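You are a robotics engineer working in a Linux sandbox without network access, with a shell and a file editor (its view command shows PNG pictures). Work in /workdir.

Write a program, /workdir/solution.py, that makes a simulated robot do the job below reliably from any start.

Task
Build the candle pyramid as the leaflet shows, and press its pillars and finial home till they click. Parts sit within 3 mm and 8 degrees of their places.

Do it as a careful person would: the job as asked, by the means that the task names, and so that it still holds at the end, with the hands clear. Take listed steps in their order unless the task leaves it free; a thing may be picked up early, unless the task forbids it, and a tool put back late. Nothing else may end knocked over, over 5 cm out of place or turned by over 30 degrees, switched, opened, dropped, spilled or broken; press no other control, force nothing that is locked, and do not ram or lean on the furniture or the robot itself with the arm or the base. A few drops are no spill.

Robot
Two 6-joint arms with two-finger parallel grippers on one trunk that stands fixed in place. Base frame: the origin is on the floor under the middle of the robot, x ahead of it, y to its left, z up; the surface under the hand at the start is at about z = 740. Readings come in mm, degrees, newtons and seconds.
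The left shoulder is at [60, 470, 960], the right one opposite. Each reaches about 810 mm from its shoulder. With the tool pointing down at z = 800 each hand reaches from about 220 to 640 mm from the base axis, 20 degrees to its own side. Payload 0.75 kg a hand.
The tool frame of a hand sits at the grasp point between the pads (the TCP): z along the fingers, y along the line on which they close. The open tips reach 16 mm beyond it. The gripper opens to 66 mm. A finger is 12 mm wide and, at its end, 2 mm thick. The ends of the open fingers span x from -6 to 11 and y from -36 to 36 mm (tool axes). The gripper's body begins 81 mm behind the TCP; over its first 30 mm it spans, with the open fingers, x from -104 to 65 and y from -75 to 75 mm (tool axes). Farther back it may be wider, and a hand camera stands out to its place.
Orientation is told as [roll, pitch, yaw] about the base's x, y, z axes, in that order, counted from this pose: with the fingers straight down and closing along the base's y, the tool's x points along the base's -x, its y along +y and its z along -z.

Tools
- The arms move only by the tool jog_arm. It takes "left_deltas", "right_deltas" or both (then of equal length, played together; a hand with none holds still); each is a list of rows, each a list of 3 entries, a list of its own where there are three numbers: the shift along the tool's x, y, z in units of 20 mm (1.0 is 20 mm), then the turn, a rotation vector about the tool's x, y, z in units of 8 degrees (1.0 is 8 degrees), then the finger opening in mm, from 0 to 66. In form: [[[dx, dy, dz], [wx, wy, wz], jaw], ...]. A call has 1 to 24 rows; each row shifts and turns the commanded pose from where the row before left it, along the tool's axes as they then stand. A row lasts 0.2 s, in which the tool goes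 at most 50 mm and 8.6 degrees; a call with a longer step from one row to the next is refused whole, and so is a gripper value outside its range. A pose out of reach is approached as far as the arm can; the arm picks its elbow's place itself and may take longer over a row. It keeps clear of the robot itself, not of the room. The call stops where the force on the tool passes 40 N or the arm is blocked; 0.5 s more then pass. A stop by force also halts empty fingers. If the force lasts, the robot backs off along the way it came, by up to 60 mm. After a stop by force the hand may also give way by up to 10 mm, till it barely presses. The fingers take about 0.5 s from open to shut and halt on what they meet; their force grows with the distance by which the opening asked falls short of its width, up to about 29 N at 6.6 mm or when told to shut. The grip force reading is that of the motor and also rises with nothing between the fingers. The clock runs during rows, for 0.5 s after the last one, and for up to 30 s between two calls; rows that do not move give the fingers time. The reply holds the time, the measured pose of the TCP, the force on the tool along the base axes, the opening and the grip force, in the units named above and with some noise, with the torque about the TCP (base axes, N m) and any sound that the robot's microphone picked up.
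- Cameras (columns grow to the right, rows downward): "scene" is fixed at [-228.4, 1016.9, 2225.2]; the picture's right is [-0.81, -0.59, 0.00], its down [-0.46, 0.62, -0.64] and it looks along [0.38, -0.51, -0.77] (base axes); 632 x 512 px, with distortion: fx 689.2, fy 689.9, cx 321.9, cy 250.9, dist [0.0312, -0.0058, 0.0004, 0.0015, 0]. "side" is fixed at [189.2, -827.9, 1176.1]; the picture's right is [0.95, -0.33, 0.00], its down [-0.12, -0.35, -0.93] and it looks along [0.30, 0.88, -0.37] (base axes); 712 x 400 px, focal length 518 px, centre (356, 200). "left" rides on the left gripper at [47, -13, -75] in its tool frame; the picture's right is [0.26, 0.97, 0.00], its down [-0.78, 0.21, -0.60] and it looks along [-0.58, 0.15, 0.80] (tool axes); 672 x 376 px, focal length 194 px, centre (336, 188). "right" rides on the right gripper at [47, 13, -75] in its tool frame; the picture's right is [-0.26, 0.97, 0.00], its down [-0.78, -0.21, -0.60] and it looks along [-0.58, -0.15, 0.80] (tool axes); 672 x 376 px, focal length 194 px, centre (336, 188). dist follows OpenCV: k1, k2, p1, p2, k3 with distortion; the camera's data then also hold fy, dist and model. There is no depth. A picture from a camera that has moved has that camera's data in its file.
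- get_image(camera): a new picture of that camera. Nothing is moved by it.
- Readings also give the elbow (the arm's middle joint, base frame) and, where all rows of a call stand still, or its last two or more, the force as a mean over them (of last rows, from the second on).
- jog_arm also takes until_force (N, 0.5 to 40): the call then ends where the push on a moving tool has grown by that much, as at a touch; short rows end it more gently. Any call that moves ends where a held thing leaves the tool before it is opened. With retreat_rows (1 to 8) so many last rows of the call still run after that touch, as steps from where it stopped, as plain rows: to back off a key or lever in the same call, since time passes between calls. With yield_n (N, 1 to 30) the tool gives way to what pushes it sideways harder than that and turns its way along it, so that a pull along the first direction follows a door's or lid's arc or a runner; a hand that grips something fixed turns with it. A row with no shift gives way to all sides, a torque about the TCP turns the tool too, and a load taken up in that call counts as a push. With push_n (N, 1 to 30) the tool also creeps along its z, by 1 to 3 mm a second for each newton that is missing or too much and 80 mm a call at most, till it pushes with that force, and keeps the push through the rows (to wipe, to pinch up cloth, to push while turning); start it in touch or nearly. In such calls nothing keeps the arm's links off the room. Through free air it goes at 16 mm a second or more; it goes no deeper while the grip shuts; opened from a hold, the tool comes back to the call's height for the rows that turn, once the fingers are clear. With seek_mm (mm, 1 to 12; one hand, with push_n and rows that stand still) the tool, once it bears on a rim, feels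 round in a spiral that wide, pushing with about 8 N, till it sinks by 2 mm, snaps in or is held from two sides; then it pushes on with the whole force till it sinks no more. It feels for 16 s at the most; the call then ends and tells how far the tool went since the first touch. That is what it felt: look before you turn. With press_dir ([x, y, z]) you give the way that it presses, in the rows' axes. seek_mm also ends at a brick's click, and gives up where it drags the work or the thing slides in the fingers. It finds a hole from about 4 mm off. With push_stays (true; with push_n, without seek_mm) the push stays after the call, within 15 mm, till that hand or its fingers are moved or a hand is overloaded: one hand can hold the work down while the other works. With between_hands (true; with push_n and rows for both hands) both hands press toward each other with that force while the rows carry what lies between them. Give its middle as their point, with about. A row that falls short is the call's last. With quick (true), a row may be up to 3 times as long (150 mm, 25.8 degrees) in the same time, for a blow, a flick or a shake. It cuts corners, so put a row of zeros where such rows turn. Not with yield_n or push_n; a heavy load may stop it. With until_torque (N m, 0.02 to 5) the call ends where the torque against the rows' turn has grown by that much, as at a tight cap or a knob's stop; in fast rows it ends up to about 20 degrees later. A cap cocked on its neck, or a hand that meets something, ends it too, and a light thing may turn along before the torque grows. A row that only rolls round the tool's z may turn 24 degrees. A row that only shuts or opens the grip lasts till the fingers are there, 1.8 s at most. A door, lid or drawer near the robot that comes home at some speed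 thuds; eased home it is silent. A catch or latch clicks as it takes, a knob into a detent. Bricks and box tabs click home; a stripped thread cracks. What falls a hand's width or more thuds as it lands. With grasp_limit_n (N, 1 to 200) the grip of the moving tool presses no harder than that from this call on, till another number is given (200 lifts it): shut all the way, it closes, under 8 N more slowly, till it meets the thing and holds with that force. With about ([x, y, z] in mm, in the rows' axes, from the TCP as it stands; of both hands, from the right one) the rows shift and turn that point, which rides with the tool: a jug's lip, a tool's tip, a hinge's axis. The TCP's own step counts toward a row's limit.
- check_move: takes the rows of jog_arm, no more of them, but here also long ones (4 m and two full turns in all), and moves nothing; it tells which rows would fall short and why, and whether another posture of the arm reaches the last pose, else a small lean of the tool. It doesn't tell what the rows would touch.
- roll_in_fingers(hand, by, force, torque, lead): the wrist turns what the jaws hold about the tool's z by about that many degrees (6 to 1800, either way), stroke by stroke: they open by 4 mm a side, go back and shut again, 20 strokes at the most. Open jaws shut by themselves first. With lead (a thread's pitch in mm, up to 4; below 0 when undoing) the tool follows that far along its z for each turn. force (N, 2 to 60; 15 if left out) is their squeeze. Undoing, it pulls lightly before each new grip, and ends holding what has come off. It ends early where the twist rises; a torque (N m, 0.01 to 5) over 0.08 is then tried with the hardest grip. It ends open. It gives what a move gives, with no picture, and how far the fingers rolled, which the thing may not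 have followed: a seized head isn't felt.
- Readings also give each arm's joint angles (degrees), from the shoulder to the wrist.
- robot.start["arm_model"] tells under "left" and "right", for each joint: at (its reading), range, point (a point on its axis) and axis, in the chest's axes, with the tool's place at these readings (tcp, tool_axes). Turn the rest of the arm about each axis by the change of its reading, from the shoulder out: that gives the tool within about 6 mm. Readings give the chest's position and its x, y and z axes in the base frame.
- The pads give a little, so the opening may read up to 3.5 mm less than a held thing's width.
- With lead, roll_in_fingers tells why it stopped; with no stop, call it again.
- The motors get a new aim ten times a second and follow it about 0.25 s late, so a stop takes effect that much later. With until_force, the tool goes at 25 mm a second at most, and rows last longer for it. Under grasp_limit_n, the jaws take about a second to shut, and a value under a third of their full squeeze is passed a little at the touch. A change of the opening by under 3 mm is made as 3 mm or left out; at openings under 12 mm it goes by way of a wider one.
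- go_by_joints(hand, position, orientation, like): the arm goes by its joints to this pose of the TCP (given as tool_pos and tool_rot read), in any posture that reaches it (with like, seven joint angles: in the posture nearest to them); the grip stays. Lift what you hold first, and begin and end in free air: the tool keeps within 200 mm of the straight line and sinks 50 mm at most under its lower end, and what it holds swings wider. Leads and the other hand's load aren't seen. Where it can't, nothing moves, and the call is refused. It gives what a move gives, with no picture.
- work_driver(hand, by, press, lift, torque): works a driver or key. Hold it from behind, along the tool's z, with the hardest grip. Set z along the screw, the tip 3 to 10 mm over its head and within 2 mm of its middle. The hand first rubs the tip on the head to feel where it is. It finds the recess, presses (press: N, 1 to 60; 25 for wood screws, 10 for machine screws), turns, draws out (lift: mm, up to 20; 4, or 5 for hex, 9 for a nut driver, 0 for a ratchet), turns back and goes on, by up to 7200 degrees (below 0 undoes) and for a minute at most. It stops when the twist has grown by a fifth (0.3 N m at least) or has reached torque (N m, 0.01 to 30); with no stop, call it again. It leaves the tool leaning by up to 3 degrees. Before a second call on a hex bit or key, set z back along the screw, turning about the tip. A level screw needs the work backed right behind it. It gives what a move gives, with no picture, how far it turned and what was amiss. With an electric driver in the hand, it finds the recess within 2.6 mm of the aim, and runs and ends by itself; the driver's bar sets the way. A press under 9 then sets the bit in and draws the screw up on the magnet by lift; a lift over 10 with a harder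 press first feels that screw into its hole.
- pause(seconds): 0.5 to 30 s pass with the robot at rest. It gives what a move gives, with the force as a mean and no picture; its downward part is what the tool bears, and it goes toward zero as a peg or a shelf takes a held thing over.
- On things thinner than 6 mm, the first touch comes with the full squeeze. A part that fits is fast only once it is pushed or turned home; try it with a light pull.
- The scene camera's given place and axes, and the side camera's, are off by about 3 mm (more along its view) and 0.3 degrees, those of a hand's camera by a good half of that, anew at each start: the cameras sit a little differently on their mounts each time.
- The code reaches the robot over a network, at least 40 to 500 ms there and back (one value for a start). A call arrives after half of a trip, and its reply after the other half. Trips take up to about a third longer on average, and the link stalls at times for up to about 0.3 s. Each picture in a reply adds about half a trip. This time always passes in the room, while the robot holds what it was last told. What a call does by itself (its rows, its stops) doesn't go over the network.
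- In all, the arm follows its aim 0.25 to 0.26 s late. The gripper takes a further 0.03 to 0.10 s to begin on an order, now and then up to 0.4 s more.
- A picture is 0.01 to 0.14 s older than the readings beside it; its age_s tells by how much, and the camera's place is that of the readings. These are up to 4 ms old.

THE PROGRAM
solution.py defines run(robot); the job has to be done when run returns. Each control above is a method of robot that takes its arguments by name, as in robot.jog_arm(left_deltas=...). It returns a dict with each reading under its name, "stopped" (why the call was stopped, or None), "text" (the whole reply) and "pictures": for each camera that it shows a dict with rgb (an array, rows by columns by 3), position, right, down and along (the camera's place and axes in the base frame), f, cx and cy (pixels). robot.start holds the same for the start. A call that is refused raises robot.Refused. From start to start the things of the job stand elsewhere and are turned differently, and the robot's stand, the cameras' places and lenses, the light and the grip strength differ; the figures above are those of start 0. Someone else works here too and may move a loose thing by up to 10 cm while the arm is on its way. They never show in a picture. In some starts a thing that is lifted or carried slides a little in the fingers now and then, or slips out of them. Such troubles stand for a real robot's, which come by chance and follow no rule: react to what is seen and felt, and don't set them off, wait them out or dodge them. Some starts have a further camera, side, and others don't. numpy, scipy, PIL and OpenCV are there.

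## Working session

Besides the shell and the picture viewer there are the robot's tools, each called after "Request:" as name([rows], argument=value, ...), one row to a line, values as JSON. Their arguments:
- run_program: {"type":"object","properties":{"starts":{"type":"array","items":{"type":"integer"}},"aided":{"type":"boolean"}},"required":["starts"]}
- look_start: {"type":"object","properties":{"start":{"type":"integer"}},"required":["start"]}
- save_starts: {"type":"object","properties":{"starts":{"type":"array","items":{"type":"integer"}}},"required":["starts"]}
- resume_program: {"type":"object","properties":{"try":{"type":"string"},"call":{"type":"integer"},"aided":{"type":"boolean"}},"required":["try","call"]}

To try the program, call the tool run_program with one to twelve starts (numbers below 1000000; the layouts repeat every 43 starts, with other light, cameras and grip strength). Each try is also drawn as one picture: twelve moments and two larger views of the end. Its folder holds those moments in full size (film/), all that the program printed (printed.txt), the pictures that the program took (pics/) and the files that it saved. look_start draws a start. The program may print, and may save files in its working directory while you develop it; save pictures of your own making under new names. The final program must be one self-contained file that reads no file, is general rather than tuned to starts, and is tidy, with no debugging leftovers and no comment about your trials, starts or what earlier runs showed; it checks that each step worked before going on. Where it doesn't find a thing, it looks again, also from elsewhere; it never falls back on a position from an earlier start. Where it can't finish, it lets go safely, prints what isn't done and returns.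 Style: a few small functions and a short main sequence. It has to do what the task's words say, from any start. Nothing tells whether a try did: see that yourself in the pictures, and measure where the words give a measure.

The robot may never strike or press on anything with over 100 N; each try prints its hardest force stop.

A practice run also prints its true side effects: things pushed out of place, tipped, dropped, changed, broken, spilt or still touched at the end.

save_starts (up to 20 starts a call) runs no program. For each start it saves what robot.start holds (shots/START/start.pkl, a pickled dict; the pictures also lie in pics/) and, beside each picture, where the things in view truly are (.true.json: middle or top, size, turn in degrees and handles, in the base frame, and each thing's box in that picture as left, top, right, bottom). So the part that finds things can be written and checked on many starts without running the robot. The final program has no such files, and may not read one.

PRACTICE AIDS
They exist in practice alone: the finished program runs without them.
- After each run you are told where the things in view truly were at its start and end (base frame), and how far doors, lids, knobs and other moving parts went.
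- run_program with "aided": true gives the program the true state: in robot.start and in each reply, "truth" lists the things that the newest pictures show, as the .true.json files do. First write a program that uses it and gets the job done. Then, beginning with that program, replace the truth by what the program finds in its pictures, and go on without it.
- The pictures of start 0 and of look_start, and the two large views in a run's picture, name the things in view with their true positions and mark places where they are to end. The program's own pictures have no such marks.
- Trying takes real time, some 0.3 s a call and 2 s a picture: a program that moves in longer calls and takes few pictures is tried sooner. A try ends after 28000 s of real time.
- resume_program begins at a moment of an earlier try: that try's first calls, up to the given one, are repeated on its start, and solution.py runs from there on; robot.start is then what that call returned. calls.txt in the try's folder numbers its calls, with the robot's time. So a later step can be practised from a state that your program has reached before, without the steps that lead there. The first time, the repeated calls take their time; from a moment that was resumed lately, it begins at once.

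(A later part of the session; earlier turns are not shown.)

```bash
cd /workdir && cat src/p4_view.py src/p5_arm.py
```

```text
# ---------------------------------------------------------------- pictures

SAMPLE_GAP = 2.5
LIT_TABLE = np.array([175, 185, 162])
SEARCH = np.arange(-8.0, 8.1, 0.5)


def colour_features(rgb):
    r, g, b = np.moveaxis(np.log(rgb + 10.0), -1, 0)
    return np.stack([(r + g + b) / 3, r - g, b - g], -1)


def colour_table():
    """For 64 levels of red, green and blue: how well each colour class explains them (0 to 1)."""
    features = colour_features(np.moveaxis(np.mgrid[2:256:4, 2:256:4, 2:256:4], 0, -1).reshape(-1, 3))
    fit = np.zeros((len(features), BLACK + 1), np.float32)
    for colour, mean, root in COLOURS:
        z = (features - mean) @ np.array(root)
        fit[:, colour] += abs(np.linalg.det(root)) * (1 + (z * z).sum(1) / 6) ** -4.5
    return (fit / (fit.max(1, keepdims=True) + 0.01)) ** 0.7


def table_gain(pictures):
    """The colour gain that gives the lit table, which fills most of the work area, its usual colour."""
    spots, samples = np.mgrid[280:680:6, -600:600:6, TABLE_Z:TABLE_Z + 1].reshape(3, -1).T, []
    for view in map(View, pictures):
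        uv = view.project(spots)
        u, v = uv[view.inside(uv) & (np.linalg.norm(spots - view.T[:3, 3], axis=1) < 450)].astype(int).T
        samples.append(view.rgb[v, u])
    rgb = np.vstack(samples)
    rgb = rgb[colour_features(rgb)[:, 0] > 4.5]
    chroma = colour_features(rgb)[:, 1:]
    table = rgb[np.linalg.norm(chroma - np.median(chroma, 0), axis=1) < 0.08]
    low, high = np.percentile(table.sum(1), (50, 85))
    return LIT_TABLE / np.median(table[(table.sum(1) >= low) & (table.sum(1) <= high)], 0)


def camera_pose(picture):
    axes = np.array([picture[k] for k in ("right", "down", "along")]).T
    return pose(picture["position"], Rotation.from_matrix(axes).as_matrix())


class View:
    """One picture of a hand camera, and the camera's pose."""

    def __init__(self, picture, gain=1.0):
        self.rgb = picture["rgb"].astype(np.float32) * np.float32(gain)
        self.f, self.centre = picture["f"], np.array([picture["cx"], picture["cy"]]) - PIXEL_OFFSET
        self.size = np.array(self.rgb.shape[1::-1])
        self.T = camera_pose(picture)
        level = np.minimum(cv2.GaussianBlur(self.rgb, (0, 0), 0.6), 255).astype(np.int32) // 4
        self.code = (level[..., 0] * 64 + level[..., 1]) * 64 + level[..., 2]

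    def pixels(self, points):
        """Pixels of points in the camera's frame."""
        return self.centre + self.f * points[..., :2] / np.maximum(points[..., 2:], 1.0)

    def project(self, points):
        return self.pixels(apply(inverse(self.T), points))

    def rays(self, uv):
        return np.c_[(uv - self.centre) / self.f, np.ones(len(uv))] @ self.T[:3, :3].T

    def inside(self, uv, margin=2):
        return ((uv > margin) & (uv < self.size - 1 - margin)).all(-1)

    def agreement(self, uv, colour):
        """How well the pixels at uv show these colours (0 to 1)."""
        u, v = (np.clip(uv[..., k] + 0.5, 0, self.size[k] - 1).astype(int) for k in (0, 1))
        return COLOUR_FIT[self.code[v, u], colour]

    def cast(self, uv, bodies):
        """What the model shows at these pixels: depth, body index (-1: none), colour and normal."""
        rays = self.rays(uv)
        depth = np.where(rays[:, 2] < -0.01, (TABLE_Z - 0.3 - self.T[2, 3]) / np.minimum(rays[:, 2], -0.01), 1e5)
        owner, colour, normal = np.full(len(uv), -1), np.full(len(uv), TABLE), np.tile(UP, (len(uv), 1))
        for i, body in enumerate(bodies):
            corners = apply(inverse(self.T) @ body.T, body.shape.corners)
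            box = self.pixels(corners)
            low, high = box.min(1), box.max(1)
            behind = corners[..., 2].min(1) < 1
            low[behind], high[behind] = -1e9, 1e9
            near = np.flatnonzero(((uv > low.min(0)) & (uv < high.max(0))).all(1))
            if not len(near):
                continue
            origin, local = apply(inverse(body.T), self.T[:3, 3]), rays[near] @ body.T[:3, :3]
            u, v = uv[near].T
            within = (u > low[:, :1]) & (u < high[:, :1]) & (v > low[:, 1:]) & (v < high[:, 1:])
            for k in np.flatnonzero(within.any(1)):
                t, n = body.shape.cast(origin, local[within[k]], k)
                index = near[within[k]]
                closer = t < depth[index]
                index = index[closer]
                depth[index], owner[index], colour[index] = t[closer], i, body.shape.colours[k]
                normal[index] = n[closer] @ body.T[:3, :3].T
        return depth, owner, colour, normal

    def paint(self, bodies):
        """A quick picture of the colours that the model expects."""
        canvas = np.full(self.code.shape, TABLE, np.uint8)
        solids = [(colour, apply(body.T, rings.reshape(-1, 3))) for body in bodies for colour, rings in body.shape.solids]
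        for colour, points in sorted(solids, key=lambda solid: solid[1][:, 2].max()):
            points = apply(inverse(self.T), points)
            if points[:, 2].max() > 5:
                hull = cv2.convexHull(np.clip(self.pixels(points) * 4, -1e5, 1e5).astype(np.int32))
                cv2.fillConvexPoly(canvas, hull, int(colour), shift=2)
        return canvas

    def outline(self, body):
        """Evenly spaced points on a body's silhouette and creases, with their directions (camera frame)."""
        T = inverse(self.T) @ body.T
        a, b, first, second = np.moveaxis(body.shape.edges, 1, 0)
        eye = inverse(T)[:3, 3] - a
        front = np.c_[(eye * first).sum(1), (eye * second).sum(1)] > 0
        index = np.flatnonzero((front[:, 0] != front[:, 1]) | (front[:, 0] & body.shape.sharp))
        a, b = apply(T, a[index]), apply(T, b[index])
        pieces = np.ceil(np.linalg.norm(b - a, axis=1) / 10 + 1e-9).astype(int)
        edge = np.repeat(np.arange(len(index)), pieces)
        start = (np.arange(len(edge)) - (np.cumsum(pieces) - pieces)[edge]) / pieces[edge]
        p, q = (a[edge] + (b - a)[edge] * s[:, None] for s in (start, start + 1 / pieces[edge]))
        seen = (np.minimum(p[:, 2], q[:, 2]) > 15) & (self.inside(self.pixels(p)) | self.inside(self.pixels(q)))
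        ends = np.r_[0, np.cumsum(np.linalg.norm(self.pixels(q) - self.pixels(p), axis=1) * seen)]
        at = np.arange(SAMPLE_GAP / 2, ends[-1], SAMPLE_GAP)
        piece = np.searchsorted(ends, at) - 1
        edge = edge[piece]
        along = start[piece] + (at - ends[piece]) / np.diff(ends)[piece] / pieces[edge]
        return a[edge] + (b - a)[edge] * along[:, None], unit(b - a)[edge], np.c_[index[edge], along]


class Edges:
    """The edges of some bodies that the model expects to be visible in a view."""

    def __init__(self, view, bodies, wanted):
        outlines = [view.outline(bodies[i]) for i in wanted]
        self.body = np.repeat(wanted, [len(o[0]) for o in outlines])
        points, tangents, self.source = (np.concatenate(column) for column in zip(*outlines))
        self.uv, self.depth, self.points = view.pixels(points), points[:, 2], apply(view.T, points)
        self.across = unit((view.pixels(points + 0.1 * tangents) - self.uv)[:, ::-1] * [1, -1])
        self.keep(view.inside(self.uv, 4) & (view.cast(self.uv, bodies)[0] > self.depth - 0.4))
        sides = np.concatenate([self.uv - 0.9 * self.across, self.uv + 0.9 * self.across])
        _, owner, colour, normal = (x.reshape(2, len(self.uv), *x.shape[1:]) for x in view.cast(sides, bodies))
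        self.colour, self.owner, self.lit = colour.T, owner.T, normal[1, :, 2] - normal[0, :, 2]
        crease = ((normal[0] * normal[1]).sum(1) < 0.6) & (colour[0] != BLACK)
        self.keep(((colour[0] != colour[1]) | crease) & (self.owner == self.body[:, None]).any(1))
        finger = np.array([body.kind.endswith("finger") for body in bodies] + [False])
        self.keep(finger[self.body] | ~finger[self.owner].any(1))

    def keep(self, mask):
        self.__dict__ = {name: value[mask] for name, value in vars(self).items()}

    def evidence(self, view, scale=1.0):
        """For each edge and each offset across it: how much the picture looks like this edge there."""
        scale = np.reshape(scale, (-1, 1))
        across = (scale * self.across)[:, None]
        uv = (self.uv[:, None] + SEARCH[:, None] * across).astype(np.float32)
        along = (0.8 * across[..., ::-1] * [1, -1]).astype(np.float32)
        line = sum(cv2.remap(view.rgb, uv + k * along, None, cv2.INTER_CUBIC, borderMode=cv2.BORDER_REPLICATE)
                   for k in (-1, 0, 1)) / 3
        change = line[:, 3:] + line[:, 2:-1] - line[:, 1:-2] - line[:, :-3]
        slope = np.linalg.norm(change, axis=2) / 3
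        left, peak, right = slope[:, :-2], slope[:, 1:-1], slope[:, 2:]
        is_peak = (peak >= left) & (peak > right)
        offset = SEARCH[2:-3] + 0.25 + 0.25 * (left - right) / np.minimum(left - 2 * peak + right, -1e-6) * is_peak
        contrast = peak / (line[:, 2:-3].mean(2) + 50)
        strength = is_peak * contrast ** 2 / (contrast ** 2 + 0.1 ** 2)
        for side, sign in enumerate((-1, 1)):
            beside = self.uv[:, None] + (offset + 1.4 * sign)[..., None] * across
            colour = self.colour[:, side, None]
            strength *= 0.06 + np.maximum(view.agreement(beside, colour), 0.5 * (colour == HOLE))
        same = self.colour[:, 0] == self.colour[:, 1]
        brighter = np.where(same, np.tanh(3 * self.lit), np.tanh(4 * np.diff(LIGHTNESS[self.colour])[:, 0]))
        agrees = brighter[:, None] * change[:, 1:-1].sum(2) / (3 ** 1.5 * peak + 1e-6)
        return offset * scale, strength * np.clip(0.8 + agrees, 0.05, 1) * np.where(same, 0.6, 1)[:, None]

    def pull(self, view):
        """Pixels by which each edge moves across itself per mm that its point moves in the base frame."""
        tilt = -(self.across * (self.uv - view.centre)).sum(1) / view.f
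        return view.f / self.depth[:, None] * np.c_[self.across, tilt] @ view.T[:3, :3].T

    def jacobian(self, view, centre):
        """Pixels per mm and degree of a step of the edges' body about this centre."""
        pull = self.pull(view)
        return np.c_[pull, np.cross(self.points - centre, pull) * np.pi / 180]


def soft_match(offset, strength, expected, sigma):
    """The likeliest miss of each edge from its expected offset, and the trust in it."""
    miss = offset - expected[:, None]
    weight = strength * np.exp(-0.5 * (miss / np.reshape(sigma, (-1, 1))) ** 2)
    total = weight.sum(1)
    return (weight * miss).sum(1) / (total + 1e-9), total / (total + 0.15)


# ---------------------------------------------------------------- arms

SHOULDERS = {"left": (60, 470, 960), "right": (60, -470, 960)}
JOINT_LOW = np.array([-120, -95, 20, -168, 16, -168])
JOINT_HIGH = np.array([120, 68, 168, 168, 120, 168])
JOINT_SLACK = np.array([5, 1.5, 6, 8, 8, 8])
JOINT_AXES = (2, 1, 1, 0, 1, 0)
UPPER_ARM, FOREARM, HAND = (60, 0, 300), 300, 199.7
STIFFNESS = np.array([43, 265, 227, 78, 37, 10.4])
ARM_MODEL_ERROR = (0.25, 0.25, 0.25, 0.07, 0.07, 0.07)


class Trouble(Exception):
    """A step that didn't work out, with the thing that may be elsewhere than it was thought to be."""

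    def __init__(self, text, suspect=None):
        super().__init__(text)
        self.suspect = suspect


def joint_frames(q):
    """The frames of the six joints and of the tool, seen from the shoulder."""
    links = (turn("z", q[0]), turn("y", q[1]), shift(*UPPER_ARM) @ turn("y", q[2] - 90),
             shift(FOREARM) @ turn("x", q[3]), turn("y", q[4]), turn("x", q[5]), shift(HAND) @ turn("y", 90))
    return list(itertools.accumulate(links, np.matmul))


def joint_jacobian(q):
    """The tool's step (mm and degrees) per degree of each joint."""
    *frames, tool = joint_frames(q)
    axes = np.array([F[:3, k] for F, k in zip(frames, JOINT_AXES)])
    levers = tool[:3, 3] - np.array(frames)[:, :3, 3]
    return np.c_[np.radians(np.cross(axes, levers)), axes].T


def joint_solution(T):
    """Joints for tool poses seen from the shoulder, with the wrist bent down (out of reach: a straight arm)."""
    x, y, z = np.moveaxis(T[..., :3, 3] - HAND * T[..., :3, 2], -1, 0)
    upper, offset = math.hypot(*UPPER_ARM), math.atan2(UPPER_ARM[0], UPPER_ARM[2])
    waist, reach = np.arctan2(y, x), np.sqrt(x * x + y * y + z * z)
    lift = np.arccos(np.clip((upper ** 2 + reach ** 2 - FOREARM ** 2) / (2 * upper * reach), -1, 1))
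    elbow = np.arccos(np.clip((reach ** 2 - upper ** 2 - FOREARM ** 2) / (2 * upper * FOREARM), -1, 1)) + offset
    shoulder = np.arctan2(np.hypot(x, y), z) - lift - offset
    slope = shoulder + elbow
    along = np.stack([np.cos(waist) * np.sin(slope), np.sin(waist) * np.sin(slope), np.cos(slope)], -1)
    across = np.stack([-np.sin(waist), np.cos(waist), 0 * waist], -1)
    M = np.stack([along, across, np.cross(along, across)], -2) @ T[..., :3, :3]
    wrist = [np.arctan2(M[..., 1, 2], -M[..., 2, 2]), np.arccos(np.clip(M[..., 0, 2], -1, 1)),
             np.arctan2(M[..., 0, 1], -M[..., 0, 0])]
    return np.degrees(np.stack([waist, shoulder, elbow, *wrist], -1))


def friction_band(q):
    """Middle and half width of the band by which the motors' aim leads the joints (degrees)."""
    _, _, elbow, wrist, pitch, _, tool = joint_frames(q)
    levers = np.array([elbow[:3, 3], wrist[:3, 3] - elbow[:3, 3], 80 * tool[:3, 2]])
    loads = np.cross(UP, levers) / 100
    shoulder_load, elbow_load = np.array([[1, 0.8, 0.3], [0, 0.8, 0.3]]) @ loads @ elbow[:3, 1]
    middle = [0, -0.27 * shoulder_load, -0.15 * elbow_load, -0.6 * loads[2] @ wrist[:3, 0], 0, 0]
    return np.array(middle), np.array([0.11, 0.19 * max(shoulder_load, 1.5), 0.41, 0.08, 0.17, 0.04])


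def rows_between(poses, opening):
    """The rows of jog_arm that lead through these tool poses."""
    steps = [step_between(np.eye(4), inverse(A) @ B) for A, B in zip(poses, poses[1:])]
    return [[(s[:3] / 20).tolist(), (s[3:] / 8).tolist(), float(opening)] for s in steps]


class Linkage(Node):
    """The six joints, whose unknowns are the offsets of their readings."""

    def __init__(self, parent):
        super().__init__(np.eye(4), parent)
        self.q, self.offsets = np.zeros(6), np.zeros(6)

    def spread(self):
        return self.parent.spread() @ joint_jacobian(self.q + self.offsets)

    def correct(self, step):
        self.offsets = self.offsets + step
        self.local = joint_frames(self.q + self.offsets)[-1]


class Arm:
    """An arm with its gripper and camera. Joint values are readings; poses are estimates of the true ones."""

    def __init__(self, robot, side, belief):
        self.robot, self.side, self.belief = robot, side, belief
        self.stand = belief.reset(Node(shift(*SHOULDERS[side])), (5, 5, 5, 0.4, 0.4, 0.4))
        self.linkage = belief.reset(Linkage(self.stand), (0.7, 0.5, 0.5, 3, 3, 3))
        self.tool = belief.reset(Node(np.eye(4), self.linkage), ARM_MODEL_ERROR)
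        self.mounts = [inverse(self.read_pose(robot.start)) @ camera_pose(robot.start["pictures"][side])]
        self.camera = belief.reset(Node(self.mounts[0], self.tool), (1.3, 1.3, 1.3, 0.2, 0.2, 0.2))
        self.fingers = [Body(kind, np.eye(4), self.tool) for kind in ("finger", "other finger")]
        self.read(robot.start)
        self.opening, self.gain, self.held, self.grip = 66.0, 1.0, None, None
        self.trim, self.clicks = np.zeros((2, 6)), 0
        self.aim, self.astray = self.q + friction_band(self.q)[0], False

    @property
    def q(self):
        return self.linkage.q

    def read_pose(self, reply):
        spin = Rotation.from_euler("xyz", reply[self.side + "_tool_rot"], degrees=True).as_matrix()
        return pose(reply[self.side + "_tool_pos"], spin * [-1, 1, -1])

    def read(self, reply):
        self.width, self.force = reply[self.side + "_width"], np.array(reply[self.side + "_contact_force"])
        for finger, sign in zip(self.fingers, (1, -1)):
            finger.local = shift(0, sign * self.width / 2)
        self.reading = self.read_pose(reply)
        self.take_pose(self.reading)

    def take_pose(self, T):
        self.assume(joint_solution(inverse(shift(*SHOULDERS[self.side])) @ T))

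    def assume(self, q):
        self.belief.fade(self.tool, math.exp(-(np.linalg.norm(q - self.q) + 1) / 25), ARM_MODEL_ERROR)
        self.linkage.q = q
        self.linkage.correct(np.zeros(6))

    def pose_at(self, q):
        return self.stand.T @ joint_frames(q + self.linkage.offsets)[-1] @ self.tool.local

    def joints_for(self, T):
        return joint_solution(inverse(self.stand.T) @ T @ inverse(self.tool.local)) - self.linkage.offsets

    def lead(self, q, heading):
        """By how much the aim has to lead joints that move in these directions (-1 to 1)."""
        middle, half = friction_band(q)
        return middle + self.trim[0] + heading * (half + self.trim[1])

    def follow(self, path, speed=230.0, free=True):
        """Go through joint waypoints at about this speed (mm/s). Moves in free air improve the friction model."""
        if (np.minimum(path[-1] - JOINT_LOW, JOINT_HIGH - path[-1]) < -JOINT_SLACK).any():
            raise Trouble("out of reach")
        aims, points = [self.aim], [self.q, *path]
            heading = np.clip((b - a) / 0.05, -1, 1)
            aims += [a + self.lead(a, heading), b + self.lead(b, heading)]
        self.jog(paced(aims, speed))
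        error = points[-1] - self.q
        dev_follow(self, error, heading, free)  #dev
        if free and (self.astray or np.abs(error).max() > 1.5):
            self.aim, self.astray = self.aim - 0.7 * error, False
        elif free:
            self.trim += np.clip(error, -0.4, 0.4) * [0.2 + 0 * heading, 0.06 * heading]

    def slide(self, T, speed=120.0, free=True):
        """Move the tool along a straight line."""
        step = step_between(self.tool.T, T)
        shares = np.linspace(0, 1, 2 + int(np.linalg.norm(step[:3]) / 15))[1:]
        self.follow([self.joints_for(nudged(self.tool.T, share * step)) for share in shares], speed, free)

    def push_down(self, forces, give):
        """Push straight down at the fingertips, ever harder, till there is a click or the tool sinks by too much."""
        start, clicks, drift = self.tool.T, self.clicks, np.zeros(6)
        for force in forces:
            sunk = start[2, 3] - self.tool.T[2, 3]
            if self.clicks > clicks or sunk > give:
                break
            q = self.joints_for(shift(0, 0, -sunk) @ start)
            drift += 0.6 * (q - self.q)
            levers = np.degrees(lever(12 * start[:3, 2]) @ joint_jacobian(q + self.linkage.offsets))[2] / 1000
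            bend = np.degrees(-force * levers / STIFFNESS)
            aims = paced([self.aim, q + drift + bend + self.lead(q, np.tanh(3 * bend))], 70)
            self.jog(aims + aims[-1:] * 2)
            log("  push", force, "bend", bend, "force", self.force, "moved", step_between(start, self.tool.T), "dq", self.q - q, self.width)  #dev
        self.follow([self.q], 90, free=False)

    def jog(self, aims):
        """Send the motors through these aims, one row each."""
        for k in range(0, len(aims), 24):
            poses = [joint_frames(q)[-1] for q in [self.aim, *aims[k:k + 24]]]
            try:
                reply = self.robot.jog_arm(**{self.side + "_deltas": rows_between(poses, self.opening)})
            except self.robot.Refused as refusal:
                raise Trouble(str(refusal)) from refusal
            self.aim = aims[k:k + 24][-1]
            self.clicks += bool(re.search("heard:.*(snap|click)", reply["text"]))
            self.read(reply)
            if reply["stopped"] or "out of reach" in reply["text"]:
                middle, half = friction_band(self.q)
                self.aim, self.astray = self.q + np.clip(0, middle - half, middle + half), True
                raise Trouble(reply["stopped"] or "out of reach")

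    def set_opening(self, opening):
        self.opening = opening
        self.jog([self.aim] * 2)

    def picture(self):
        picture = self.robot.get_image(camera=self.side)["pictures"][self.side]
        self.mounts.append(inverse(self.reading) @ camera_pose(picture))
        mount = nudged(self.mounts[0], np.mean([step_between(self.mounts[0], M) for M in self.mounts], 0))
        self.take_pose(camera_pose(picture) @ inverse(mount))
        return picture

    def view(self, picture, q):
        """The view of a picture that was taken at these joints."""
        view = View(picture, self.gain)
        view.arm, view.q = self, q
        return self.place(view)

    def place(self, view):
        """Give a view the pose that is now believed for it, with the fingers and what they hold."""
        now = self.tool.T
        then = self.pose_at(view.q) @ inverse(now)
        view.T = then @ self.camera.T
        view.hand = [Body(body.kind, then @ body.T) for body in self.fingers + [self.held] if body]
        return view


def paced(points, speed, swing=7.8):
    """Joint values, one per row, along straight joint paths through the points, with a soft start and end."""
    dense = np.vstack([points[0]] + [np.linspace(a, b, 2 + int(np.abs(b - a).max() / 6))[1:]
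                                     for a, b in zip(points, points[1:])])
    poses = [joint_frames(q)[-1] for q in dense]
    steps = np.array([step_between(A, B) for A, B in zip(poses, poses[1:])])
    effort = np.max([np.linalg.norm(steps[:, :3], axis=1) / (0.2 * speed), np.linalg.norm(steps[:, 3:], axis=1) / swing,
                     np.abs(np.diff(dense, axis=0)).max(1) / 12], 0)
    ends = np.r_[0, np.cumsum(effort + 1e-6)]
    count = math.ceil(ends[-1] + 1)
    shares = np.r_[0.5, np.ones(count - 2), 0.5]
    at = np.cumsum(shares) / shares.sum() * ends[-1]
    return list(np.array([np.interp(at, ends, column) for column in dense.T]).T)
```

```bash
cd /workdir && cat src/p6_fit.py
```

```text
# ---------------------------------------------------------------- fitting the model to pictures

def normal_equations(J, miss, trust, sigma, body, depth):
    """Information on a body's step from its edges, capped by what its shape's errors allow."""
    weight = trust / np.maximum(sigma, 0.9) ** 2
    H, g = (J.T * weight) @ J, (J.T * weight) @ miss
    error = 0.08 + 0.0006 * depth + 0.001 * body.shape.radius
    cap = np.linalg.inv(np.eye(6) + H * np.repeat([error, math.degrees(error / body.shape.radius)], 3) ** 2)
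    return cap @ H, cap @ g


def usable_edges(view, bodies, wanted):
    """The wanted bodies' edges; of the fingers only the ends, whose shape is known well."""
    edges = Edges(view, bodies, [bodies.index(body) for body in wanted])
    for body in wanted:
        if body.kind.endswith("finger"):
            edges.keep((edges.body != bodies.index(body)) | (apply(inverse(body.T), edges.points)[:, 2] > -22))
    return edges


def refine(belief, view, camera, bodies, wanted):
    """Correct all estimated poses till the wanted bodies' edges match the view."""
    total, H = np.zeros(len(belief.P)), 0 * belief.P
    for shrink in (1.0, 0.45, 0.2, 0.09, 0.04):
        view.T = camera.T
        edges = usable_edges(view, bodies, wanted)
        sigma, groups = np.zeros(len(edges.uv)), []
        for i in np.unique(edges.body):
            body, rows = bodies[i], edges.body == i
            G = belief.sensitivity(body, body.middle) - belief.sensitivity(camera, body.middle)
            J = edges.jacobian(view, body.middle)[rows]
            sigma[rows] = np.clip(1.3 * shrink * np.sqrt((J @ (G @ belief.P @ G.T) * J).sum(1).mean()), 0.8, 16)
            groups.append((body, rows, G, J, edges.depth[rows].mean()))
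        if not groups:
            return
        offset, strength = edges.evidence(view, np.maximum(sigma / 3, 1))
        step = np.zeros(len(total))
        for narrow in (1.0, 0.8, 0.65, 0.5):
            H, g = 0 * belief.P, 0 * total
            for body, rows, G, J, depth in groups:
                width = np.maximum(narrow * sigma[rows], 0.7)
                miss, trust = soft_match(offset[rows], strength[rows], J @ (G @ step), width)
                A, b = normal_equations(J, miss, trust, width, body, depth)
                H, g = H + G.T @ A @ G, g + G.T @ b
            step += np.linalg.solve(np.eye(len(g)) + belief.P @ H, belief.P @ g - total - step)
        belief.correct(step)
        total += step
        if sigma.max() < 1.2 and shrink < 1:
            break
    P = np.linalg.solve(np.eye(len(H)) + belief.P @ H, belief.P)
    belief.P, view.T = (P + P.T) / 2, camera.T


def matches(view, bodies, wanted, sigma=0.8):
    """For each wanted body: how many edge points should be visible, and the share that the view bears out."""
    edges = usable_edges(view, bodies, wanted)
    if not len(edges.uv):
        return {body: (0, 0.0) for body in wanted}
    trust = soft_match(*edges.evidence(view), np.zeros(len(edges.uv)), sigma)[1]
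    rows = {body: edges.body == bodies.index(body) for body in wanted}
    return {body: (own.sum(), trust[own].sum() / max(own.sum(), 1)) for body, own in rows.items()}


def fit_alone(body, views, others, sigmas=(3.0, 1.6, 0.9)):
    """Fit one body to several views whose poses are taken as true; returns the share of edges borne out."""
    prior = np.diag(1 / np.array([3, 3, 1.5, 5, 5, 7]) ** 2)
    for sigma in sigmas:
        edges = [(Edges(view, [body] + others + view.hand, [0]), view) for view in views]
        parts = [(*e.evidence(view), e.jacobian(view, body.middle)) for e, view in edges if len(e.uv)]
        if not parts:
            return 0.0
        offset, strength, J = (np.concatenate(column) for column in zip(*parts))
        step = np.zeros(6)
        for width in np.geomspace(sigma, max(sigma / 2, 0.7), 5):
            miss, trust = soft_match(offset, strength, J @ step, width)
            step += np.linalg.solve((J.T * trust) @ J + prior, (J.T * trust) @ miss - prior @ step)
        body.local = nudged(body.local @ shift(*body.shape.middle), step) @ shift(*-body.shape.middle)
    return trust.sum() / (len(trust) + 10)


# ---------------------------------------------------------------- searching the table

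SUPPORTS = {"left board": 8.0, "right board": 8.0, "base": DISC}
CELL, LEVEL = 4.0, 7.0
SEARCH_AREA = (200, 740, -660, 640)
RESTS = {
    "base": [UP], "left board": [UP], "right board": [UP], "leaflet": [UP],
    "turntable": [UP, (0.38, 0, 0.92)], "hub": [UP, (0.25, 0, 0.97)], "yoke": [UP],
    "fir": [UP, (1, 0, -0.14)], "toadstool": [UP, (1, 0, 0.21)], "snowman": [UP, (1, 0, -0.1)],
    "finial": [UP, (1, 0, 0)], "candle": [UP, (1, 0, 0)], "pillar": [(1, 0, 0)], "spindle": [(1, 0, 0.09)],
    "vane": [(0.16, 0.99, 0), (0, 0.83, -0.55), (0.16, -0.99, 0.02), (0, -0.83, 0.55)],
}
PERIODS = {"base": 180, "turntable": 120, "hub": 60}
TWINS = {"vane": shift(0, 0, 19) @ turn("x", 180), "finial": shift(0, 0, 44) @ turn("x", 180),
         "candle": shift(0, 0, 67) @ turn("x", 180), "pillar": shift(0, 0, 127) @ turn("x", 180)}
GOOD_FIT = 0.45
SQUARED = ("left board", "right board", "leaflet")


def floor_heights(bodies, xy):
    """The height of the table, a board or the base's disc at these places."""
    heights = np.full(len(xy), TABLE_Z)
    for body in bodies:
        if body.kind in SUPPORTS:
            T, (normals, offsets) = body.T, body.shape.planes[0]
            over = ((xy - T[:2, 3]) @ T[:2, :2] @ normals[2:, :2].T < offsets[2:]).all(1)
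            heights[over] = TABLE_Z + SUPPORTS[body.kind]
    return heights


def resting_poses(kind, step=10):
    """The poses in which a thing may rest on the plane z = 0, with its middle over the origin."""
    shape, poses = SHAPES[kind], []
    for up in RESTS[kind]:
        T = pose(np.zeros(3), Rotation.align_vectors([UP], [up])[0].as_matrix())
        T = shift(*-apply(T, shape.middle)[:2], -apply(T, shape.vertices)[:, 2].min()) @ T
        upright = np.array_equal(up, UP)
        yaws = range(-15, 16, 3) if kind in SQUARED else [0] if upright and kind != "yoke" else range(0, 360, step)
        poses += [turn("z", yaw) @ T for yaw in yaws]
    return poses


class Sweep:
    """For a grid of points over the table: how clearly the views show each colour there, unexplained."""

    def __init__(self, views, bodies, area=SEARCH_AREA, levels=9):
        self.xy = np.moveaxis(np.mgrid[area[0]:area[1]:CELL, area[2]:area[3]:CELL], 0, -1)
        self.size = self.xy.shape[:2]
        self.allowed = np.ones(self.size, bool)
        self.floor = floor_heights(bodies, self.xy.reshape(-1, 2))
        ground = np.c_[self.xy.reshape(-1, 2), self.floor].astype(np.float32)
        self.news, weights = np.zeros((levels, len(ground), BLACK + 1), np.float32), np.full((levels, len(ground)), 0.3)
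        for view in views:
            fit, painted = COLOUR_FIT[view.code.ravel()], view.paint(bodies).reshape(-1, 1)
            expected = np.take_along_axis(fit, painted, 1)
            news, free = fit - expected, (view.paint(view.hand).ravel() == TABLE) & (painted[:, 0] <= WOOD)
            news[:, TABLE] = expected[:, 0]
            for level in range(levels):
                points = apply(inverse(view.T), ground + UP * LEVEL * (level + 0.5))
                uv = view.pixels(points)
                seen = np.flatnonzero(view.inside(uv) & (points[:, 2] > 20))
                pixel = np.round(uv[seen]).astype(int) @ [1, view.size[0]]
                weight = free[pixel] * np.minimum(300 ** 2 / (points[seen] ** 2).sum(1), 1.5)
                self.news[level, seen] += news[pixel] * weight[:, None].astype(np.float32)
                weights[level, seen] += weight
        self.news /= weights[..., None]

    def erase(self, body):
        """Take the evidence around a body as explained."""
        cells = np.round((apply(body.T, body.shape.skin(CELL)[0])[:, :2] - self.xy[0, 0]) / CELL).astype(int)
        taken = np.zeros(self.size, np.uint8)
        taken[tuple(np.clip(cells, 0, np.array(self.size) - 1).T)] = 1
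        self.news[:, cv2.dilate(taken, np.ones((3, 3))).ravel() > 0, TABLE + 1:] = 0

    def locate(self, kind, views, others):
        """The thing of this kind that the views bear out, or None. Each round tries the next likeliest spots."""
        tried = []
        for count in (4, 8, 6, 6, 6, 6, 6):
            guesses = [T for T in self.guesses(kind, count) if not any(alike(kind, T, other) for other in tried)]
            tried += guesses
            body, score = best_fit(kind, guesses, views, others)
            if score > 0.3 and kind in TWINS:
                body, score = better_twin(body, score, views, others)
            if score > (0.3 if kind in SUPPORTS else GOOD_FIT):
                self.erase(body)
                return body
            for T in guesses if count > 4 else ():
                self.allowed &= np.linalg.norm(self.xy - apply(T, SHAPES[kind].middle)[:2], axis=-1) > 25
        return None

    def table_outline(self):
        """The convex outline of the area in which the views show the table and the known bodies."""
        known = cv2.blur(self.news[0, :, TABLE].reshape(self.size), (5, 5)) > 0.55
        _, labels, stats, _ = cv2.connectedComponentsWithStats(known.astype(np.uint8))
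        return cv2.convexHull(self.xy[labels == 1 + stats[1:, cv2.CC_STAT_AREA].argmax()].astype(np.float32))[:, 0]

    def guesses(self, kind, count):
        """The best few resting poses of a thing, with its middle over an allowed cell."""
        shape = SHAPES[kind]
        points, colours = shape.skin(shape.radius / 9)
        used, colours = np.unique(colours, return_inverse=True)
        news = self.news[..., used].reshape(len(self.news), *self.size, -1)
        width = int(min(np.median(np.ptp(shape.vertices, axis=0)), 60) / CELL) | 1
        around = np.array([cv2.blur(np.maximum(level, 0), (2 * width + 1,) * 2) for level in news])
        news = (news - 0.6 * around.reshape(news.shape)).reshape(len(news), -1, len(used))
        main = news[..., np.bincount(colours).argmax()].max(0).reshape(self.size)
        cells = np.argsort(-cv2.blur(main, (int(shape.radius / CELL) | 1,) * 2).ravel() - 10 * self.allowed.ravel())[:1500]
        found = []
        for T in resting_poses(kind):
            at = apply(T, points)
            pick = np.flatnonzero(at[:, 2] < LEVEL * len(news))
            pick = pick[::len(pick) // 90 + 1]
            spots = np.stack(np.divmod(cells, self.size[1]), -1)[:, None] + np.round(at[pick, :2] / CELL).astype(int)
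            index = np.clip(spots, 0, np.array(self.size) - 1) @ [self.size[1], 1]
            score = news[(at[pick, 2] / LEVEL).astype(int), index, colours[pick]].mean(1)
            found += [(score[k], cells[k], T) for k in np.argsort(-score)[:count * 4]]
        best = []
        for _, cell, T in sorted(found, key=lambda guess: -guess[0])[:300]:
            T = shift(*self.xy.reshape(-1, 2)[cell], self.floor[cell]) @ T
            if len(best) < count and not any(alike(kind, T, other) for other in best):
                best.append(T)
        return best


def depth_inside(outline, xy):
    """How far points lie inside a convex outline."""
    inward = unit(np.roll(outline, -1, 0) - outline)[:, ::-1] * [-1, 1]
    return (xy @ inward.T - (inward * outline).sum(1)).min(-1)


def alike(kind, A, B):
    """Whether two poses of a thing are so close that a fit would bring them together."""
    shape = SHAPES[kind]
    apart = np.linalg.norm(apply(A, shape.middle) - apply(B, shape.middle))
    axes = (0, 2) if kind == "vane" else (2,)
    return apart < 8 + shape.radius / 4 and all(angle_between(A[:3, k], B[:3, k]) < 28 for k in axes)


def best_views(views, point, count):
    """The views that show a point best."""
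    def worth(view):
        around = view.project(point + 12 * np.vstack([np.eye(3), -np.eye(3)]))
        free = view.inside(around, 4) & (view.cast(around, view.hand)[1] < 0)
        return free.mean() / np.linalg.norm(point - view.T[:3, 3]) * (apply(inverse(view.T), point)[2] > 0)
    ranked = sorted(((worth(view), k) for k, view in enumerate(views)), reverse=True)
    return [views[k] for value, k in ranked[:count] if value > 0.3 * ranked[0][0]]


def colour_share(body, views, others, rival=None):
    """The share of a body's visible surface (outside a rival) that has its colour, which no other body accounts for."""
    points = apply(body.T, body.shape.skin(body.shape.radius / (25 if rival else 10))[0])
    if rival:
        points = points[rival.shape.gaps(apply(inverse(rival.T), points)) > 2.5]
    total, count = 0.0, 5
    for view in views:
        uv = view.project(points)
        uv = uv[view.inside(uv)]
        _, owner, colour, _ = view.cast(uv, [body] + others + view.hand)
        uv, colour = uv[owner == 0], colour[owner == 0]
        total += (view.agreement(uv, colour) - 0.7 * view.agreement(uv, view.cast(uv, others)[2])).sum()
        count += len(uv)
    return total / count


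def best_yaw(body, views):
    """The turn about its own axis at which a body's cups, sockets or slots show best."""
    points, colours = body.shape.skin(2.5)
    detail = colours != np.bincount(colours).argmax()

    def shown(yaw):
        at = apply(body.T @ turn("z", yaw), points[detail])
        return sum(view.agreement(view.project(at), colours[detail]).sum() for view in views)
    return max(range(-PERIODS[body.kind] // 2, PERIODS[body.kind] // 2, 3), key=shown)


def best_fit(kind, guesses, views, others):
    """Fit each guessed pose to the views; returns the best body and its score."""
    best = (None, -1.0)
    for T in guesses:
        body = Body(kind, T)
        chosen = best_views(views, body.middle, 4)
        score = fit_alone(body, chosen, others)
        if kind in PERIODS:
            body.local = body.local @ turn("z", best_yaw(body, chosen))
            score = fit_alone(body, chosen, others)
        score = math.sqrt(score * max(colour_share(body, chosen, others), 0))
        best = max(best, (body, score), key=lambda fit: fit[1])
    return best




def better_twin(body, score, views, others, margin=0.0):
    """A fitted body and its score, or the same the other way round where the views favour that."""
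    twin, twin_score = best_fit(body.kind, [body.T @ TWINS[body.kind]], views, others)
    chosen = best_views(views, body.middle, 4)
    gain = twin_score - score + colour_share(twin, chosen, others, body) - colour_share(body, chosen, others, twin)
    log("  twin", body.kind, round(score, 2), round(twin_score, 2), round(gain, 2))  #dev
    return (twin, twin_score) if gain > margin else (body, score)
```

```bash
cd /workdir && cat src/p7_plan.py
```

```text
# ---------------------------------------------------------------- planning grasps and paths

PLATFORM_EDGE, PLATFORM_TOP = 180.0, 840.0
FULL_TURN = range(0, 360, 15)
CLEAR_ENOUGH, BRUSH = 12.0, 1.5


@functools.cache
def hand_shape(opening):
    return Shape(SOLIDS["palm"] + copies(SOLIDS["finger"], [shift(0, opening / 2)])
                 + copies(SOLIDS["other finger"], [shift(0, -opening / 2)]))


def coarse_skin(shape):
    return shape.skin(2.5 + 2.5 * (shape.radius // 100))[0]


class Obstacles:
    """The table, the robot's platform and the surfaces of some bodies. What things lie on may be brushed."""

    def __init__(self, bodies):
        skins = [apply(body.T, coarse_skin(body.shape)) - UP * BRUSH * (body.kind in SUPPORTS) for body in bodies]
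        self.points = np.vstack([np.zeros((0, 3)), *skins]).T.astype(np.float32, order="C")
        self.supports = [Body(body.kind, body.T) for body in bodies if body.kind in SUPPORTS]

    def distance(self, shape, T):
        """How far a shape at this pose is from the bodies, up to a limit."""
        local = (T[:3, :3].T.astype(np.float32) @ self.points).T - (T[:3, 3] @ T[:3, :3]).astype(np.float32)
        return shape.gaps(local, 22).min(initial=22)

    def clearance(self, shape, T):
        """How far a shape at this pose is from everything, up to a limit."""
        corners = apply(T, shape.vertices)
        floor = (corners[:, 2] - floor_heights(self.supports, corners[:, :2])).min() + BRUSH
        platform = np.maximum(corners[:, 0] - PLATFORM_EDGE, corners[:, 2] - PLATFORM_TOP).min()
        return min(self.distance(shape, T), floor, platform - 10)


def strain(q):
    """The cost of postures: it grows toward the ends of the joints' ranges and is infinite beyond them."""
    room = np.minimum(q - JOINT_LOW, JOINT_HIGH - q)
    upper, fore = np.radians(q[..., 1]), np.radians(q[..., 1] + q[..., 2])
    reach = UPPER_ARM[0] * np.cos(upper) + UPPER_ARM[2] * np.sin(upper) + FOREARM * np.sin(fore)
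    cost = (np.maximum(1 - room / [10, 13, 30, 40, 22, 40], 0) ** 2).sum(-1) * 2 + np.maximum(220 - reach, 0) / 20
    cost += (q[..., 3] / 150) ** 2 + (q[..., 5] / 200) ** 2
    return np.where((room > 0).all(-1) & (reach > 150), cost, np.inf)


def tightness(clearance):
    """The cost of passing things this closely."""
    return np.inf if clearance < 0.8 else 6 / clearance - 0.5 if clearance < CLEAR_ENOUGH else 0.0


def cheapest(costs, extra, tries):
    """A low cost and its index. The slow extra cost is worked out for the likeliest options only."""
    best = (np.inf, None)
    for tried, k in enumerate(np.argsort(costs)):
        if not costs[k] < best[0] - 0.2 or (tried >= tries and best[1] is not None):
            break
        best = min(best, (costs[k] + extra(k), k), key=lambda option: option[0])
    return best


class Grip:
    """A way to take a part, with the tool's pose in the part's frame as it closes in (T) and once it holds.

    The two differ where the fingers come in rolled against a flat part and turn it as they shut.
    A rough grip is only good for laying a part elsewhere.
    """

    def __init__(self, place, lean, width, cost=0.0, depth=7.0, roll=0, rough=False, spare=14):
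        self.pads = shift(3.5, 0, depth)
        self.T, self.held = (place @ turn("x", angle) @ turn("y", 180 - lean) @ inverse(self.pads) for angle in (roll, 0))
        self.width, self.cost, self.rough = width, cost, rough
        self.play = 3 if rough else 1 + abs(roll) / 14
        self.opening = min(round(width + spare), 66)

    def but(self, **changes):
        grip = copy.copy(self)
        vars(grip).update(changes)
        return grip


def round_grips(*holds):
    """Grips from all leans at (height, width, cost) on a round part; the camera should see its foot."""
    return [Grip(shift(0, 0, z), lean, width, cost + abs(lean - 28) / 40, depth)
            for z, width, cost in holds for depth in (7, 12) for lean in range(-64, 69, 4)]


def side_grips(*holds):
    """Rough grips at (height, width) on a round part that lies on its side."""
    return [Grip(shift(0, 0, z), sign * lean, width, abs(lean - 90) / 40, 13, rough=True)
            for z, width in holds for sign in (1, -1) for lean in range(42, 139, 12)]


ROOT_GRIPS = [Grip(shift(x, 0, 11) @ turn("z", flip), lean, 5, cost + abs(lean - 26) / 25 + x / 20, 8, spare=10)
              for x in (7, 11) for flip, cost, leans in ((180, 0, range(14, 39, 4)), (0, 1.5, range(-6, 43, 6))) for lean in leans]
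ROLLED_GRIPS = [Grip(shift(x, 0, 12) @ turn("z", flip), lean, 5, abs(lean - 24) / 40 + 0.5 + abs(roll) / 30, 10, roll,
                     rough=flip == 0 or lean < 12)
                for x in (8, 13) for flip in (0, 180) for lean in range(-36, 37, 12) for roll in (-26, -18, -9, 9, 18, 26)]
EDGE_GRIPS = [Grip(shift(x, y, z) @ turn("x", roll + side) @ turn("z", flip), lean, width,
                   abs(lean) / 60 + abs(roll) / 20 + abs(y) / 2 + width / 40, 14, rough=True)
              for x, z, width in ((16, 9.2, 18.3), (0, 2.3, 32)) for side, sign in ((90, -1), (-90, 1)) for y in (0, 1.5 * sign)
              for flip in (0, 180) for lean in range(-54, 55, 9) for roll in (-26, -13, 0, 13, 26)]
GRIPS = {
    "base": [Grip(shift(0, 0, 26) @ turn("z", yaw), lean, 21.4, abs(lean - 20) / 40, 11)
             for yaw in range(0, 180, 12) for lean in range(10, 46, 5)],
    "turntable": round_grips((35, 15.2, 0)),
    "fir": round_grips((34, 18.2, 0), (21, 22, 0.5)),
    "toadstool": round_grips((34, 24, 0.3), (22, 16, 0)),
    "snowman": round_grips((20, 22, 0.2), (36, 16.5, 0.2)),
    "candle": round_grips((52, 13.8, 0), (40, 13.8, 0.3)),
    "pillar": round_grips((103, 15.2, 0)),
    "spindle": round_grips((130, 7.4, 0.3), (114, 14.4, 0)),
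    "yoke": [Grip(shift(x, 0, 5.5), lean, 16, abs(lean - 20) / 40, 10) for x in (-22, 22) for lean in range(-44, 45, 4)],
    "hub": round_grips((11, 54.2, 0)),
    "vane": ROOT_GRIPS + [grip for grip in ROLLED_GRIPS if not grip.rough],
    "finial": round_grips((32.5, 14.8, 0), (19, 10.2, 0.3)),
}
ROUGH_GRIPS = {
    "fir": side_grips((14, 11), (34, 18.2)), "toadstool": side_grips((18, 16), (34, 24)),
    "snowman": side_grips((20, 22), (36, 16.5)), "candle": side_grips((20, 13.8), (45, 13.8)),
    "pillar": side_grips((45, 15), (75, 12)), "spindle": side_grips((80, 5.2), (114, 14.4)),
    "vane": EDGE_GRIPS + [grip for grip in ROLLED_GRIPS if grip.rough],
    "finial": side_grips((5, 14.6), (19, 10.2), (32.5, 14.8)),
}
PRESS_GRIPS = {
    "pillar": [Grip(shift(0, 0, 117.5 + abs(lean) / 12), lean, 7.8, abs(lean - 15) / 20, 15.5) for lean in range(-40, 41, 5)],
    "finial": [Grip(shift(0, 0, 41), lean, 7, abs(lean - 10) / 20, 15.5) for lean in range(-25, 26, 5)],
}
TURNS = {"vane": [0], "yoke": [0, 180], "base": [0, 180]}
SYMMETRY = {kind: np.array([turn("z", yaw) for yaw in TURNS.get(kind, FULL_TURN)]) for kind in GRIPS}
ENTRY = {"base": 0, "turntable": 13, "fir": 9, "toadstool": 9, "snowman": 9, "candle": 14, "pillar": 13, "yoke": 11.5,
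         "spindle": 102, "hub": 16, "vane": 14, "finial": 9}
BACK_OFF, LIFT, HOVER = 35.0, 34.0, 20.0


def exits(T, lift=LIFT):
    """Where the tool stands before it closes in on a pose, and after it has lifted a part from there."""
    return T @ shift(0, 0, -BACK_OFF), shift(0, 0, lift) @ T


class Visits:
    """The cost for an arm of holding a part by a grip, for several poses of the part."""

    def __init__(self, arm, grip, part, poses, lift):
        self.grip, self.part, self.poses = grip, part, poses
        tools = poses @ grip.T
        self.strains = strain(arm.joints_for(np.array([tools, *exits(tools, lift)]))).max(0)

    def tightness(self, k, obstacles):
        """The cost of reaching the part in between other things, and of lifting it out."""
        T = self.poses[k] @ self.grip.T
        before, above = exits(T)
        opened, shut = hand_shape(self.grip.opening), hand_shape(round(self.grip.width))
        least = opened.gaps(apply(inverse(self.grip.T), coarse_skin(self.part.shape))).min() + 4
        for shape, stop in ((opened, T), (opened, T @ shift(0, 0, -BACK_OFF / 2)), (opened, before), (shut, above)):
            if least > 0.8:
                least = min(least, obstacles.clearance(shape, stop))
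        return tightness(least)

    def best(self, obstacles):
        """The lowest cost, and the part's pose for it."""
        cost, k = cheapest(self.strains, lambda k: self.tightness(k, obstacles), 6)
        return cost, None if k is None else self.poses[k]


def equal_poses(part, poses):
    """All poses in which a part would look the same as in these."""
    if part.kind not in TURNS:
        poses = [T @ turn("z", bearing(T[2])) for T in poses]
    return np.concatenate([T @ SYMMETRY[part.kind] for T in poses])


Plan = collections.namedtuple("Plan", "cost arm grip", defaults=(np.inf, None, None))


def plan_transfer(arms, part, seats, obstacles, grips=None):
    """The best arm and grip for taking a part to one of some seats. A part in a stand must be gripped squarely."""
    starts, ends, lift = equal_poses(part, [part.T]), equal_poses(part, seats), ENTRY[part.kind] + HOVER
    options = [(arm, grip, Visits(arm, grip, part, starts, LIFT), Visits(arm, grip.but(T=grip.held), part, ends, lift))
               for arm, grip in itertools.product(arms, grips or GRIPS[part.kind]) if grip.play == 1 or not part.parent]
    least = [grip.cost + picks.strains.min() + places.strains.min() for _, grip, picks, places in options]
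    taken = {}

    def extra(k):
        _, grip, picks, places = options[k]
        cost, taken[k] = picks.best(obstacles)
        return grip.cost + cost + places.best(obstacles)[0] - least[k] if np.isfinite(cost) else cost
    cost, k = cheapest(least, extra, 24)
    if k is None:
        return Plan()
    arm, grip = options[k][:2]
    spin = inverse(part.T) @ taken[k]
    return Plan(cost, arm, grip.but(T=spin @ grip.T, held=spin @ grip.held))


def raised(arm, q, height):
    """Joints for the tool's pose at q raised by this much, drawn toward the shoulder where it has to be."""
    T = shift(0, 0, height) @ arm.pose_at(q)
    inward = unit((arm.stand.T[:3, 3] - T[:3, 3]) * [1, 1, 0])
    options = [arm.joints_for(shift(*inward * way) @ T) for way in (0, 20, 40, 70, 100, -30)]
    return next((joints for joints in options if np.isfinite(strain(joints))), None)


def hand_clearance(arm, T, obstacles):
    """How far a hand and its load would be from things, with the tool at this pose."""
    gap = obstacles.clearance(hand_shape(round(arm.width if arm.held else arm.opening)), T)
    return min(gap, obstacles.clearance(arm.held.shape, T @ arm.held.local)) if arm.held else gap


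class Way:
    """The way of a hand and its load to a goal. It should keep 20 mm clear of things, less near its ends."""

    def __init__(self, arm, goal, obstacles):
        self.arm, self.goal, self.obstacles = arm, goal, obstacles
        self.ends = [(T[:3, 3], hand_clearance(arm, T, obstacles) - 2) for T in map(arm.pose_at, (arm.q, goal))]

    def slack(self, points):
        """By how much a joint path is clearer of things than it should be."""
        poses, slack = [self.arm.pose_at(q) for q in paced(points, 70, 4)], np.inf
        for k in sorted(range(len(poses)), key=lambda k: k % 4):
            needed = min(20, *(gap + 0.2 * np.linalg.norm(poses[k][:3, 3] - end) for end, gap in self.ends))
            slack = min(slack, hand_clearance(self.arm, poses[k], self.obstacles) - needed)
            if slack < -6:
                break
        return slack

    def over_the_top(self):
        """Paths that rise, cross and come down again, the lowest first."""
        heights = (0, 30, 70, 120, 180, 250)
        starts, goals = ([raised(self.arm, q, height) if height else q for height in heights] for q in (self.arm.q, self.goal))
        for i, j in sorted(itertools.product(range(len(heights)), repeat=2), key=sum):
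            if starts[i] is not None and goals[j] is not None:
                yield [starts[i]][:i] + [goals[j]][:j] + [self.goal]

    def detour(self, slack):
        """A path that is found by branching out at random from both ends, or None."""
        random, trees = np.random.default_rng(0), ([[self.arm.q]], [[self.goal]])
        for k in range(500):
            branch = trees[k % 2][random.integers(len(trees[k % 2]))]
            q = branch[-1] + random.normal(0, (10, 10, 14, 8, 12, 10)) * random.uniform(0.2, 1.2)
            near = min(np.linalg.norm(self.arm.pose_at(q)[:3, 3] - end) for end, _ in self.ends) < 200
            if near and np.isfinite(strain(q)) and self.slack([branch[-1], q]) >= slack:
                trees[k % 2].append(branch + [q])
                for other in sorted(trees[1 - k % 2], key=lambda other: np.linalg.norm(other[-1] - q) + 30 * len(other))[:2]:
                    if self.slack([q, other[-1]]) >= slack:
                        return self.shortened(other + [q] + branch[::-1] if k % 2 else branch + [q] + other[::-1], slack)
        return None

    def shortened(self, points, slack):
        """The waypoints after the first that can't be left out."""
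        k = next((k for k in range(len(points) - 1, 1, -1) if self.slack([points[0], points[k]]) >= slack), 1)
        return [points[k]] + (self.shortened(points[k:], slack) if k < len(points) - 1 else [])

    def path(self):
        """Joint waypoints to the goal, or None."""
        best = (-5.0, None)
        for path in self.over_the_top():
            best = max(best, (self.slack([self.arm.q, *path]), path), key=lambda option: option[0])
            if best[0] >= 0:
                return path
        return self.detour(0) or best[1] or self.detour(-5)
```

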